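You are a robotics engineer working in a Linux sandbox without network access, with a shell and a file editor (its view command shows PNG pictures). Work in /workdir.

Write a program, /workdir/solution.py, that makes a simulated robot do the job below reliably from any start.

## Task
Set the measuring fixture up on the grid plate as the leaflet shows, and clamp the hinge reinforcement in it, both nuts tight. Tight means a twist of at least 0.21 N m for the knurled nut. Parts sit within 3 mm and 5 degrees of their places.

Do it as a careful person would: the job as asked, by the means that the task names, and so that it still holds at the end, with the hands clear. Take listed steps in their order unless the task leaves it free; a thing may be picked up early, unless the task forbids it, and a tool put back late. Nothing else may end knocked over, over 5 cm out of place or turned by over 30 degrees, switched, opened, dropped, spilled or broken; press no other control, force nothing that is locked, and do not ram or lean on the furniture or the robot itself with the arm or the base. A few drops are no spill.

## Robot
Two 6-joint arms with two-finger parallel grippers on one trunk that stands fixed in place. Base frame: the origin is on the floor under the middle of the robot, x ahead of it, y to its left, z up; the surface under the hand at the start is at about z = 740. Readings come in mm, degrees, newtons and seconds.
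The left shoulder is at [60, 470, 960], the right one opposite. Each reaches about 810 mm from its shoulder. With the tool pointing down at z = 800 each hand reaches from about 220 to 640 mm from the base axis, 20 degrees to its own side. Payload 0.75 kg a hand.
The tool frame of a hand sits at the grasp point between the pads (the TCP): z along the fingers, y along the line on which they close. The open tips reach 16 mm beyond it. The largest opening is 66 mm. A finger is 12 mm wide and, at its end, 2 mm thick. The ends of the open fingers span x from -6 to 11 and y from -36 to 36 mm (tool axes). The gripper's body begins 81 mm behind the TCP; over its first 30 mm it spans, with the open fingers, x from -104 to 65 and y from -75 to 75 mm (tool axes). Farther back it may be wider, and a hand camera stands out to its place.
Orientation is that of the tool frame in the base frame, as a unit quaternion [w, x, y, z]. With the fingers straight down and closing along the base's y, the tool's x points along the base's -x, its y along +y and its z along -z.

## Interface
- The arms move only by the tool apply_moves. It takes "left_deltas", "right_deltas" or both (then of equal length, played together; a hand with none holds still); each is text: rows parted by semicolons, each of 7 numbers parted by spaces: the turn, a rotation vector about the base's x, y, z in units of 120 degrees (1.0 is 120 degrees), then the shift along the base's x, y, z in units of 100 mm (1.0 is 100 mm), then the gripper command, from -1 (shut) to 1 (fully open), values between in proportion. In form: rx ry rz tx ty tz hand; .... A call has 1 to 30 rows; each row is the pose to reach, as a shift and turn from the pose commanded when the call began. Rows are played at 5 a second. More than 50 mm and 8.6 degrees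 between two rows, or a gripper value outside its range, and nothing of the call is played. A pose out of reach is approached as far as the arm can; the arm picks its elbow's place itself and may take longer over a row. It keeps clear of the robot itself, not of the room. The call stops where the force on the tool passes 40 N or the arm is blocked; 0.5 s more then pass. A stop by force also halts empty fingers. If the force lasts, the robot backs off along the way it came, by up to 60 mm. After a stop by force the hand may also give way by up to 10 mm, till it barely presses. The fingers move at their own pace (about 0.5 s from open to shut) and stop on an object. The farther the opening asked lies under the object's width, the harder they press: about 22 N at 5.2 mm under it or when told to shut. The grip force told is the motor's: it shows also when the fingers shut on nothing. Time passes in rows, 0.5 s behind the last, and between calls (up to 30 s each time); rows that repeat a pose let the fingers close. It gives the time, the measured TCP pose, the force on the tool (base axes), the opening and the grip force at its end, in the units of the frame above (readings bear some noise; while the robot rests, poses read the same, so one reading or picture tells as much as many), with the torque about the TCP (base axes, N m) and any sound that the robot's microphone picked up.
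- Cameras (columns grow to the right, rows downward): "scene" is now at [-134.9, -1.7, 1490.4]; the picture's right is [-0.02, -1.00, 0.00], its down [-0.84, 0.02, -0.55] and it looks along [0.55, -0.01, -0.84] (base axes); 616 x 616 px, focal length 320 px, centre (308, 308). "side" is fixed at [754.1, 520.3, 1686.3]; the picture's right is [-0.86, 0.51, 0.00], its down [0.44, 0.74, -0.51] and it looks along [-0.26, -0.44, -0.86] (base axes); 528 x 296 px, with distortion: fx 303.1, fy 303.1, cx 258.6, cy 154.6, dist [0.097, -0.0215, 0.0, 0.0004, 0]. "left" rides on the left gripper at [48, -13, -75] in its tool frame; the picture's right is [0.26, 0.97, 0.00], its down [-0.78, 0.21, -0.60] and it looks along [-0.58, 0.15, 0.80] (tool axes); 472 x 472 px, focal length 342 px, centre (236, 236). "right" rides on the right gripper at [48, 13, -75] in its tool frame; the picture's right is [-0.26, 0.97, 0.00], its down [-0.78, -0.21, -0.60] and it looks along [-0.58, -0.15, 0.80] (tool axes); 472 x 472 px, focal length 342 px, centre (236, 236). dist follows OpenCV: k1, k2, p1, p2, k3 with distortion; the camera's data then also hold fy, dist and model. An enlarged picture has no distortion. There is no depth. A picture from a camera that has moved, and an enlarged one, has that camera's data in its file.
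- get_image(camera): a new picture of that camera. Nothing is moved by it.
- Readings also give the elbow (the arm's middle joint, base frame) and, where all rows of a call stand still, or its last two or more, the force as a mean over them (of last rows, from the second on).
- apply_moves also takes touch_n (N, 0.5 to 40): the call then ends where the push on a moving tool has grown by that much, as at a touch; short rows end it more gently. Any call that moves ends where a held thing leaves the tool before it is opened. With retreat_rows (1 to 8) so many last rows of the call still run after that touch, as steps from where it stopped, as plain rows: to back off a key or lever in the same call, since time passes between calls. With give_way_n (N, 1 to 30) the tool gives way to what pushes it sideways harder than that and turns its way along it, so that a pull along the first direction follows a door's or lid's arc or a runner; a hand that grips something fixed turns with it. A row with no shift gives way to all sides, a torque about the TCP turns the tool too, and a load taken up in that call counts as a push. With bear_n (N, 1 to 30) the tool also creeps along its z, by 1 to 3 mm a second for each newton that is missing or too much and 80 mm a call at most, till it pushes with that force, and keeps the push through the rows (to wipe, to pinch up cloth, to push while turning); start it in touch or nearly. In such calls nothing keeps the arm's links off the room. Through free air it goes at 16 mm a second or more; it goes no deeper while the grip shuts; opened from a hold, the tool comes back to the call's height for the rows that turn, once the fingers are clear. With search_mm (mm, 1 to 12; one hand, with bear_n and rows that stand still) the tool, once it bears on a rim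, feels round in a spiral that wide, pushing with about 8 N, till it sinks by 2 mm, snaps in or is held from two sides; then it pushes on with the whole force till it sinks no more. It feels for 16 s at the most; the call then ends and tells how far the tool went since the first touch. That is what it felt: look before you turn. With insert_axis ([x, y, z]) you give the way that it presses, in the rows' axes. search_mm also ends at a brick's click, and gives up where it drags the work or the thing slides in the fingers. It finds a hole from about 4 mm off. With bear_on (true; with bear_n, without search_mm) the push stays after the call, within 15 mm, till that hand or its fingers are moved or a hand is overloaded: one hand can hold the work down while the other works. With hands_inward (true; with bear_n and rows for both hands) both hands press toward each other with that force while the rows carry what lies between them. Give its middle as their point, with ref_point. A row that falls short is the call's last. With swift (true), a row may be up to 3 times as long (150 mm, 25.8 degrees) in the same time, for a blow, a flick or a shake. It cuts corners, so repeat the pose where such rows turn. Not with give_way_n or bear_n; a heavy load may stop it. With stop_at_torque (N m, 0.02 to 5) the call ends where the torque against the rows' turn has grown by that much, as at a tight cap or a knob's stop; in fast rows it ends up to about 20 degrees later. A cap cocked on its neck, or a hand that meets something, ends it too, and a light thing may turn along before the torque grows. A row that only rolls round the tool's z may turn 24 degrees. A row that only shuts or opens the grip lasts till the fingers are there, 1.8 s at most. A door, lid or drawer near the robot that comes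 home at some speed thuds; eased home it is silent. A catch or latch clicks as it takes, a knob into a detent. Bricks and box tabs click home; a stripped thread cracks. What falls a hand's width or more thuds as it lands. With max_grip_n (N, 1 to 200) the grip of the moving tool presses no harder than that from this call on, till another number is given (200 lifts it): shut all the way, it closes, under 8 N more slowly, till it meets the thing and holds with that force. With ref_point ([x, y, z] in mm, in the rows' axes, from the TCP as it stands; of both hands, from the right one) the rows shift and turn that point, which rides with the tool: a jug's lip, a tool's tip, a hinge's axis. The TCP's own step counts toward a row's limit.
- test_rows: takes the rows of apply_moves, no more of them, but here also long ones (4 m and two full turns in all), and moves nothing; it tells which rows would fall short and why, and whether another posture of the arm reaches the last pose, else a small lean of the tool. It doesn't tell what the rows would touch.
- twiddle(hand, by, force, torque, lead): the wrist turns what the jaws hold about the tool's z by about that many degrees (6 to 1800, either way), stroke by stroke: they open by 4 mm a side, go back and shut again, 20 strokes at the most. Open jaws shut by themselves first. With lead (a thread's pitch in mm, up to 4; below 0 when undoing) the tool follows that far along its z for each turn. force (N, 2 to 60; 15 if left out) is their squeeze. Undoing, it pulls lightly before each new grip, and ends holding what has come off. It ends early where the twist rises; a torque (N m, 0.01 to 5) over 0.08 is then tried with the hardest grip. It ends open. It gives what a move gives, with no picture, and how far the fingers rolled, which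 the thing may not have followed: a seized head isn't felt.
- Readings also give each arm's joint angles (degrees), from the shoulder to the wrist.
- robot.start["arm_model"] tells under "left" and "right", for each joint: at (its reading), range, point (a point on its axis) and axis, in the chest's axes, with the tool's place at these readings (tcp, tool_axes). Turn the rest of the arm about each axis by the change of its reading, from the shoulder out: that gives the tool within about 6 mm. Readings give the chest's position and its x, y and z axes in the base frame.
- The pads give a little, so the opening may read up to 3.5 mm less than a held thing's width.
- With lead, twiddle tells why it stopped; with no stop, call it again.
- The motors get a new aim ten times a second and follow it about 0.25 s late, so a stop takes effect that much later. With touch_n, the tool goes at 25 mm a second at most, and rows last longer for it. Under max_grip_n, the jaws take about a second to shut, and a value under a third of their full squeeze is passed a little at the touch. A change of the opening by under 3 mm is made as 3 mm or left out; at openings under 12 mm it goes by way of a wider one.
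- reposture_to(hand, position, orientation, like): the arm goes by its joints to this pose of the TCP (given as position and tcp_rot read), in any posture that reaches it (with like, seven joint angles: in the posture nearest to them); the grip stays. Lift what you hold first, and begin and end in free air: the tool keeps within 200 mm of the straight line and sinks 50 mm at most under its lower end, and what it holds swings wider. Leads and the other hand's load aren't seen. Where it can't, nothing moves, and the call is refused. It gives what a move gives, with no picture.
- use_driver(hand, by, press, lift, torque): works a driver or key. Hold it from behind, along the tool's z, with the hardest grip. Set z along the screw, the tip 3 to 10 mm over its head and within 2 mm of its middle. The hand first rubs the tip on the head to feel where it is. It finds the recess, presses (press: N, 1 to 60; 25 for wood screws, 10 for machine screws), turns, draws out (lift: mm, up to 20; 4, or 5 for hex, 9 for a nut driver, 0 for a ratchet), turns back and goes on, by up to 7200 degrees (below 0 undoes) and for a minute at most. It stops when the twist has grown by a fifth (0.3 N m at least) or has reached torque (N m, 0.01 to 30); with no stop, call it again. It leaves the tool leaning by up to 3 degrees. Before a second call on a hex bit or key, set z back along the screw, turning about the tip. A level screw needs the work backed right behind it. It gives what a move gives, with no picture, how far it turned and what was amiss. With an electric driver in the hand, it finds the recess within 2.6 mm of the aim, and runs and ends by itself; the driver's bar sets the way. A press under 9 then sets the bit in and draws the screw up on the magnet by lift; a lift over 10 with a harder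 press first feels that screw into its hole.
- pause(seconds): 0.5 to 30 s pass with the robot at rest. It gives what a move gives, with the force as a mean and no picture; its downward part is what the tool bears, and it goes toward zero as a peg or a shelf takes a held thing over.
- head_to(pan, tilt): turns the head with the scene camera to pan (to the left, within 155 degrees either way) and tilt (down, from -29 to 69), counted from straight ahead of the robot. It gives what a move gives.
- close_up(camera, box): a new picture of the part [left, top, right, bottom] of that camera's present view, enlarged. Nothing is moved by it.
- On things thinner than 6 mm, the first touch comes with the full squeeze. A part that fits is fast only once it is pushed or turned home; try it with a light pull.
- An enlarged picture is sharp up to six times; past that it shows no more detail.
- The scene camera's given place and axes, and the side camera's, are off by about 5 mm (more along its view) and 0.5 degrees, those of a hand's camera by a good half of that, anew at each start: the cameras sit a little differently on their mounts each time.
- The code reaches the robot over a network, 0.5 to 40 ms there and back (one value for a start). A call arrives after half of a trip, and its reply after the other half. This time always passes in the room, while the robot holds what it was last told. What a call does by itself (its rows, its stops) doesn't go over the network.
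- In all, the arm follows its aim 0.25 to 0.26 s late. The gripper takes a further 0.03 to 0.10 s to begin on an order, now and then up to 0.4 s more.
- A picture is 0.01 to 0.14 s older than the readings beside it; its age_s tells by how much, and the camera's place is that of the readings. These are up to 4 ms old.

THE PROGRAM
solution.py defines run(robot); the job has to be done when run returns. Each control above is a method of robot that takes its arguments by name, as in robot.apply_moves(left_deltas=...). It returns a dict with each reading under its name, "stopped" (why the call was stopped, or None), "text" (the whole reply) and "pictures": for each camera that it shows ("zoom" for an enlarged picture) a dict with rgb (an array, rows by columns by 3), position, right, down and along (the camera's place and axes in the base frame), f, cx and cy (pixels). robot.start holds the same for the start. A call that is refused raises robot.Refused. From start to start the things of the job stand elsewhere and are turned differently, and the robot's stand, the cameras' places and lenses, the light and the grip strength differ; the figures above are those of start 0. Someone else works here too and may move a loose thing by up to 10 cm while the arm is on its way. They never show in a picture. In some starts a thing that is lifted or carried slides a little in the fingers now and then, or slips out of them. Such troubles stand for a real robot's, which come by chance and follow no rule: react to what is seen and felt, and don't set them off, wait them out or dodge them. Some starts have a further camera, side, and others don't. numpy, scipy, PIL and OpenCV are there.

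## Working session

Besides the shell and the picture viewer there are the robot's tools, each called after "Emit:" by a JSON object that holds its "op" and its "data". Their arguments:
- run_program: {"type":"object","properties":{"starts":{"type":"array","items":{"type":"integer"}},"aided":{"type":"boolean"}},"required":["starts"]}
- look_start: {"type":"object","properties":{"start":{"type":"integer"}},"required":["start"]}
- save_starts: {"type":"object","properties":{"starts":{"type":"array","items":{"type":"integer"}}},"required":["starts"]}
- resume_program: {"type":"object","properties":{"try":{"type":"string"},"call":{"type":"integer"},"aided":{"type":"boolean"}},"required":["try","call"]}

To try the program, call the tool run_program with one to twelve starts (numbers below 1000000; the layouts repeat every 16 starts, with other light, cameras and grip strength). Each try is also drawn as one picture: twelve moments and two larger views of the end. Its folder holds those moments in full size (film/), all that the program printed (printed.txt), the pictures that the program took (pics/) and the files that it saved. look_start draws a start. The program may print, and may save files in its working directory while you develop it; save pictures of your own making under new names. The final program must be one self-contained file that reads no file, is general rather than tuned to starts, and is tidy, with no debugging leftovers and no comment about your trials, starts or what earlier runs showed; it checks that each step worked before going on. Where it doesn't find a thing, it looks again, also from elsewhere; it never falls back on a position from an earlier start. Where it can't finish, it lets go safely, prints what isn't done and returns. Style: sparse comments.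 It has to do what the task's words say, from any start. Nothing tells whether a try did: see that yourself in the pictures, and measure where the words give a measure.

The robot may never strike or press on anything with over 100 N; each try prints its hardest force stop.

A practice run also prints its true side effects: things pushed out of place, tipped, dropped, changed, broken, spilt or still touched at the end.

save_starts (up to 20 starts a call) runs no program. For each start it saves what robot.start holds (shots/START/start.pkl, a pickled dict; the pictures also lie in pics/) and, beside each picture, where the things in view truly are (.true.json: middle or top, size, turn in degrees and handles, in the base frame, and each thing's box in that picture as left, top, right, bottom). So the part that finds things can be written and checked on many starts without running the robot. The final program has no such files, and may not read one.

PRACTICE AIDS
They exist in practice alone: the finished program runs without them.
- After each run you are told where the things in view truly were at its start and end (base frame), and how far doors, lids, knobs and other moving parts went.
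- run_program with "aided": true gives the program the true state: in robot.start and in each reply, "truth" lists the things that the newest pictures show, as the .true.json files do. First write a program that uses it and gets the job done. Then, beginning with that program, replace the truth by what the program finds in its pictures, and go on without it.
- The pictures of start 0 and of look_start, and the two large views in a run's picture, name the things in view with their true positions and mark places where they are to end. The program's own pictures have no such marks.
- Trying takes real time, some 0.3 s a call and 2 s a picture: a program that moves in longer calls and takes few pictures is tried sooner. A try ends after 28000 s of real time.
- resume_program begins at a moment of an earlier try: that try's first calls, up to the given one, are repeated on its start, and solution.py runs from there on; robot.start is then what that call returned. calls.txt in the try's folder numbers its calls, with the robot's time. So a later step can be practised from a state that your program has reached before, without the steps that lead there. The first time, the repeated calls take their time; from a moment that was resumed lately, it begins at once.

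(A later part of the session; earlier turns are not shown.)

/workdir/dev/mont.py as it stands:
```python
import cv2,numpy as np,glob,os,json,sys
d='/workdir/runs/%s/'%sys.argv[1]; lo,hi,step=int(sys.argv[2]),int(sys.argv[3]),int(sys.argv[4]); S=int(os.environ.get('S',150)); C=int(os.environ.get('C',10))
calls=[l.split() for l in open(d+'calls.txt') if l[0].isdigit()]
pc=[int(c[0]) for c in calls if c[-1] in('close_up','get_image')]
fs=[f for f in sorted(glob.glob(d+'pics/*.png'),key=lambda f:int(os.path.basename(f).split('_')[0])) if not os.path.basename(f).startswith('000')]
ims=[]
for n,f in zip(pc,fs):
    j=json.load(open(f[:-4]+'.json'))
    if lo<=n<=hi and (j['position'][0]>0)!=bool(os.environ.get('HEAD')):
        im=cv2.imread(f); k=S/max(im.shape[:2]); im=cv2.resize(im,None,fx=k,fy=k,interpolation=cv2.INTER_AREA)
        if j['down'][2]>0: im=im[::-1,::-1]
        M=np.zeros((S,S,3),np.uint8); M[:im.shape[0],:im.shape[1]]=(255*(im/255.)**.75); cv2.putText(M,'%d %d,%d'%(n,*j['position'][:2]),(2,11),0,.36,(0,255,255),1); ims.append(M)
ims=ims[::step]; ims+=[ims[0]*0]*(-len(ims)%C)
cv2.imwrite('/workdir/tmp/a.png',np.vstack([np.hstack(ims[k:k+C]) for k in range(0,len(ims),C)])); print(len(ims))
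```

View /workdir/tmp/ends055.png

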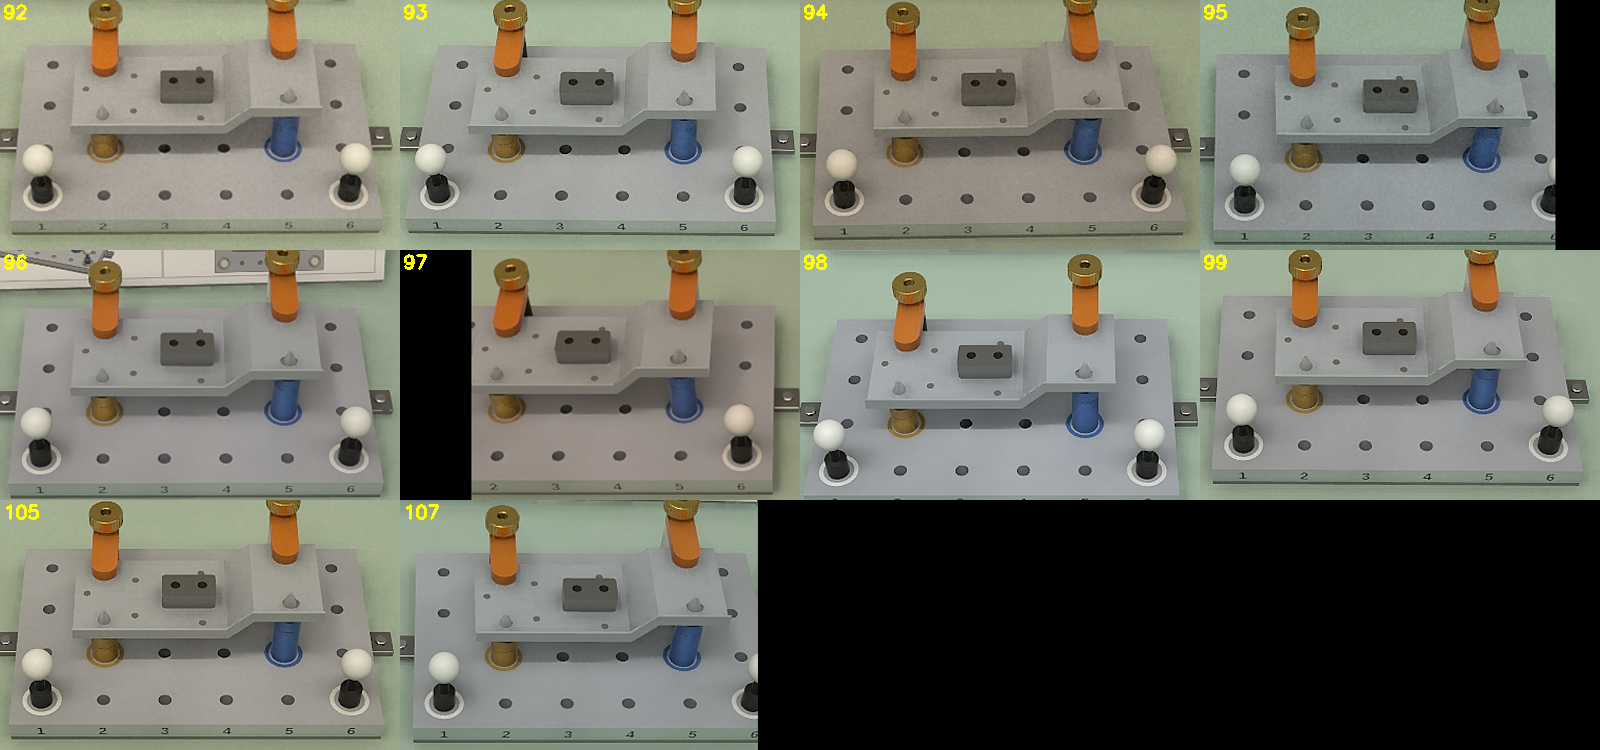

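View /workdir/tmp/b.png

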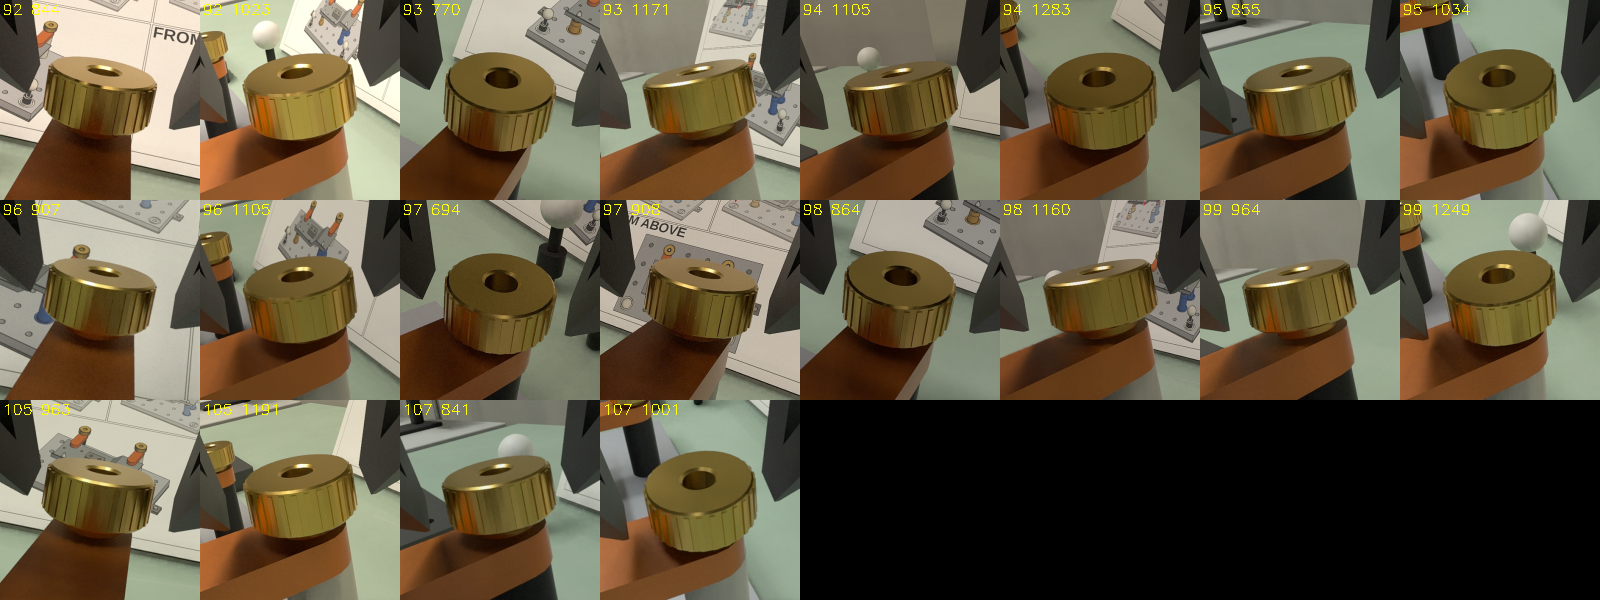

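```bash
cd /workdir && k=0; for a in "93 385 432" "98 290 400" "99 60 125" "99 968 1062"; do set -- $a; S=135 C=12 python3 dev/mont.py 055_start$1 $2 $3 1; cp tmp/a.png tmp/m$k.png; k=$((k+1)); done; python3 - <<'E'
import cv2,numpy as np
I=[cv2.imread('/workdir/tmp/m%d.png'%k) for k in range(4)]
cv2.imwrite('/workdir/tmp/a.png',np.vstack([np.vstack([i,np.full((8,i.shape[1],3),255,np.uint8)]) for i in I]))
E
```

```text
12
24
12
24
```

View /workdir/tmp/a.png

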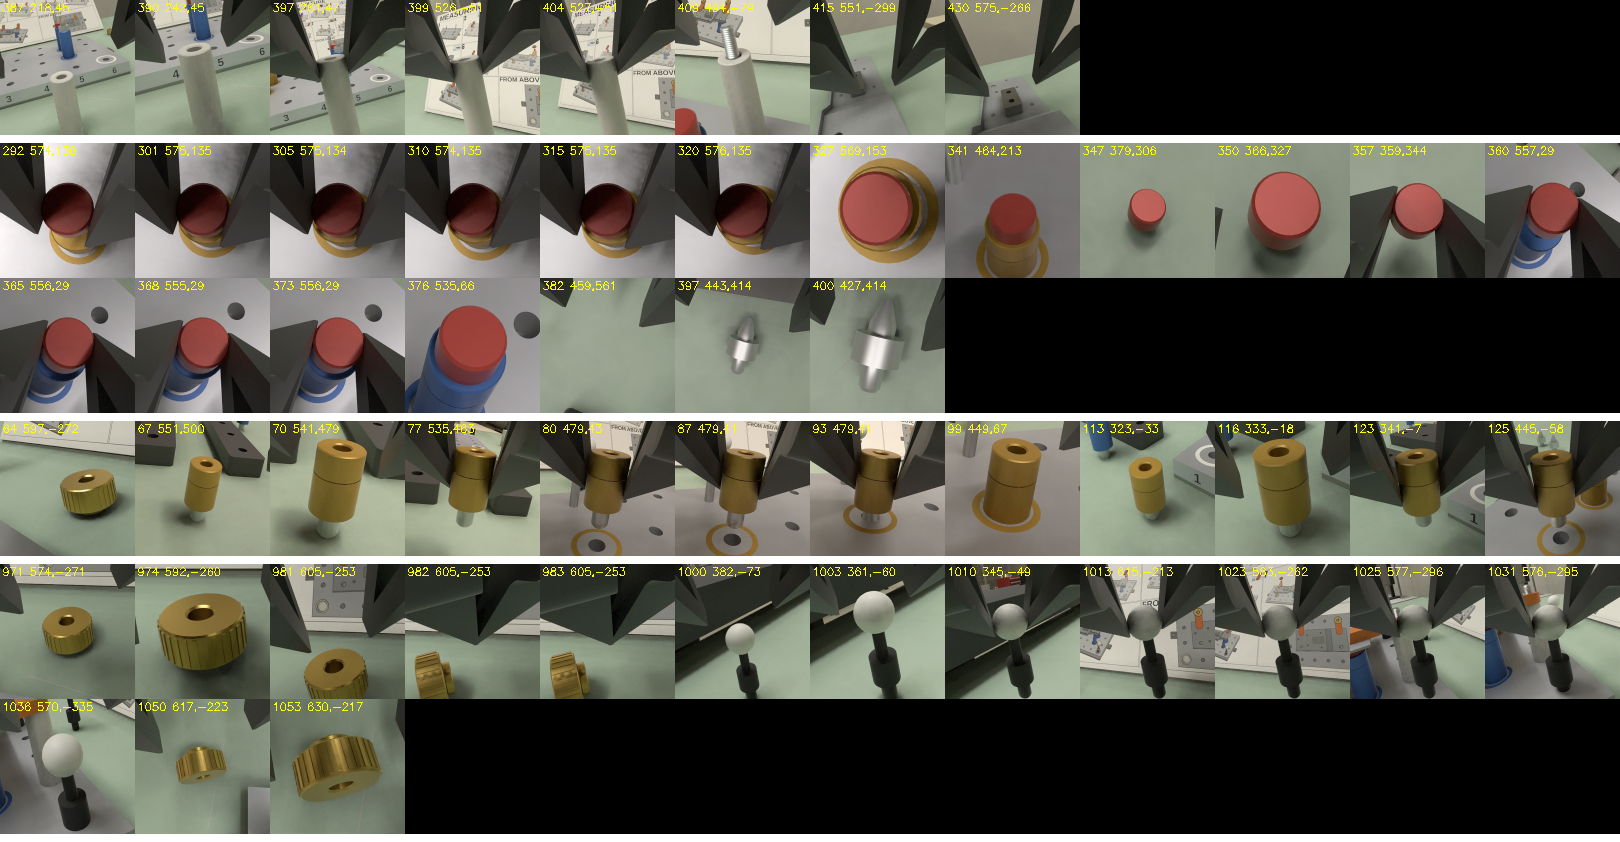

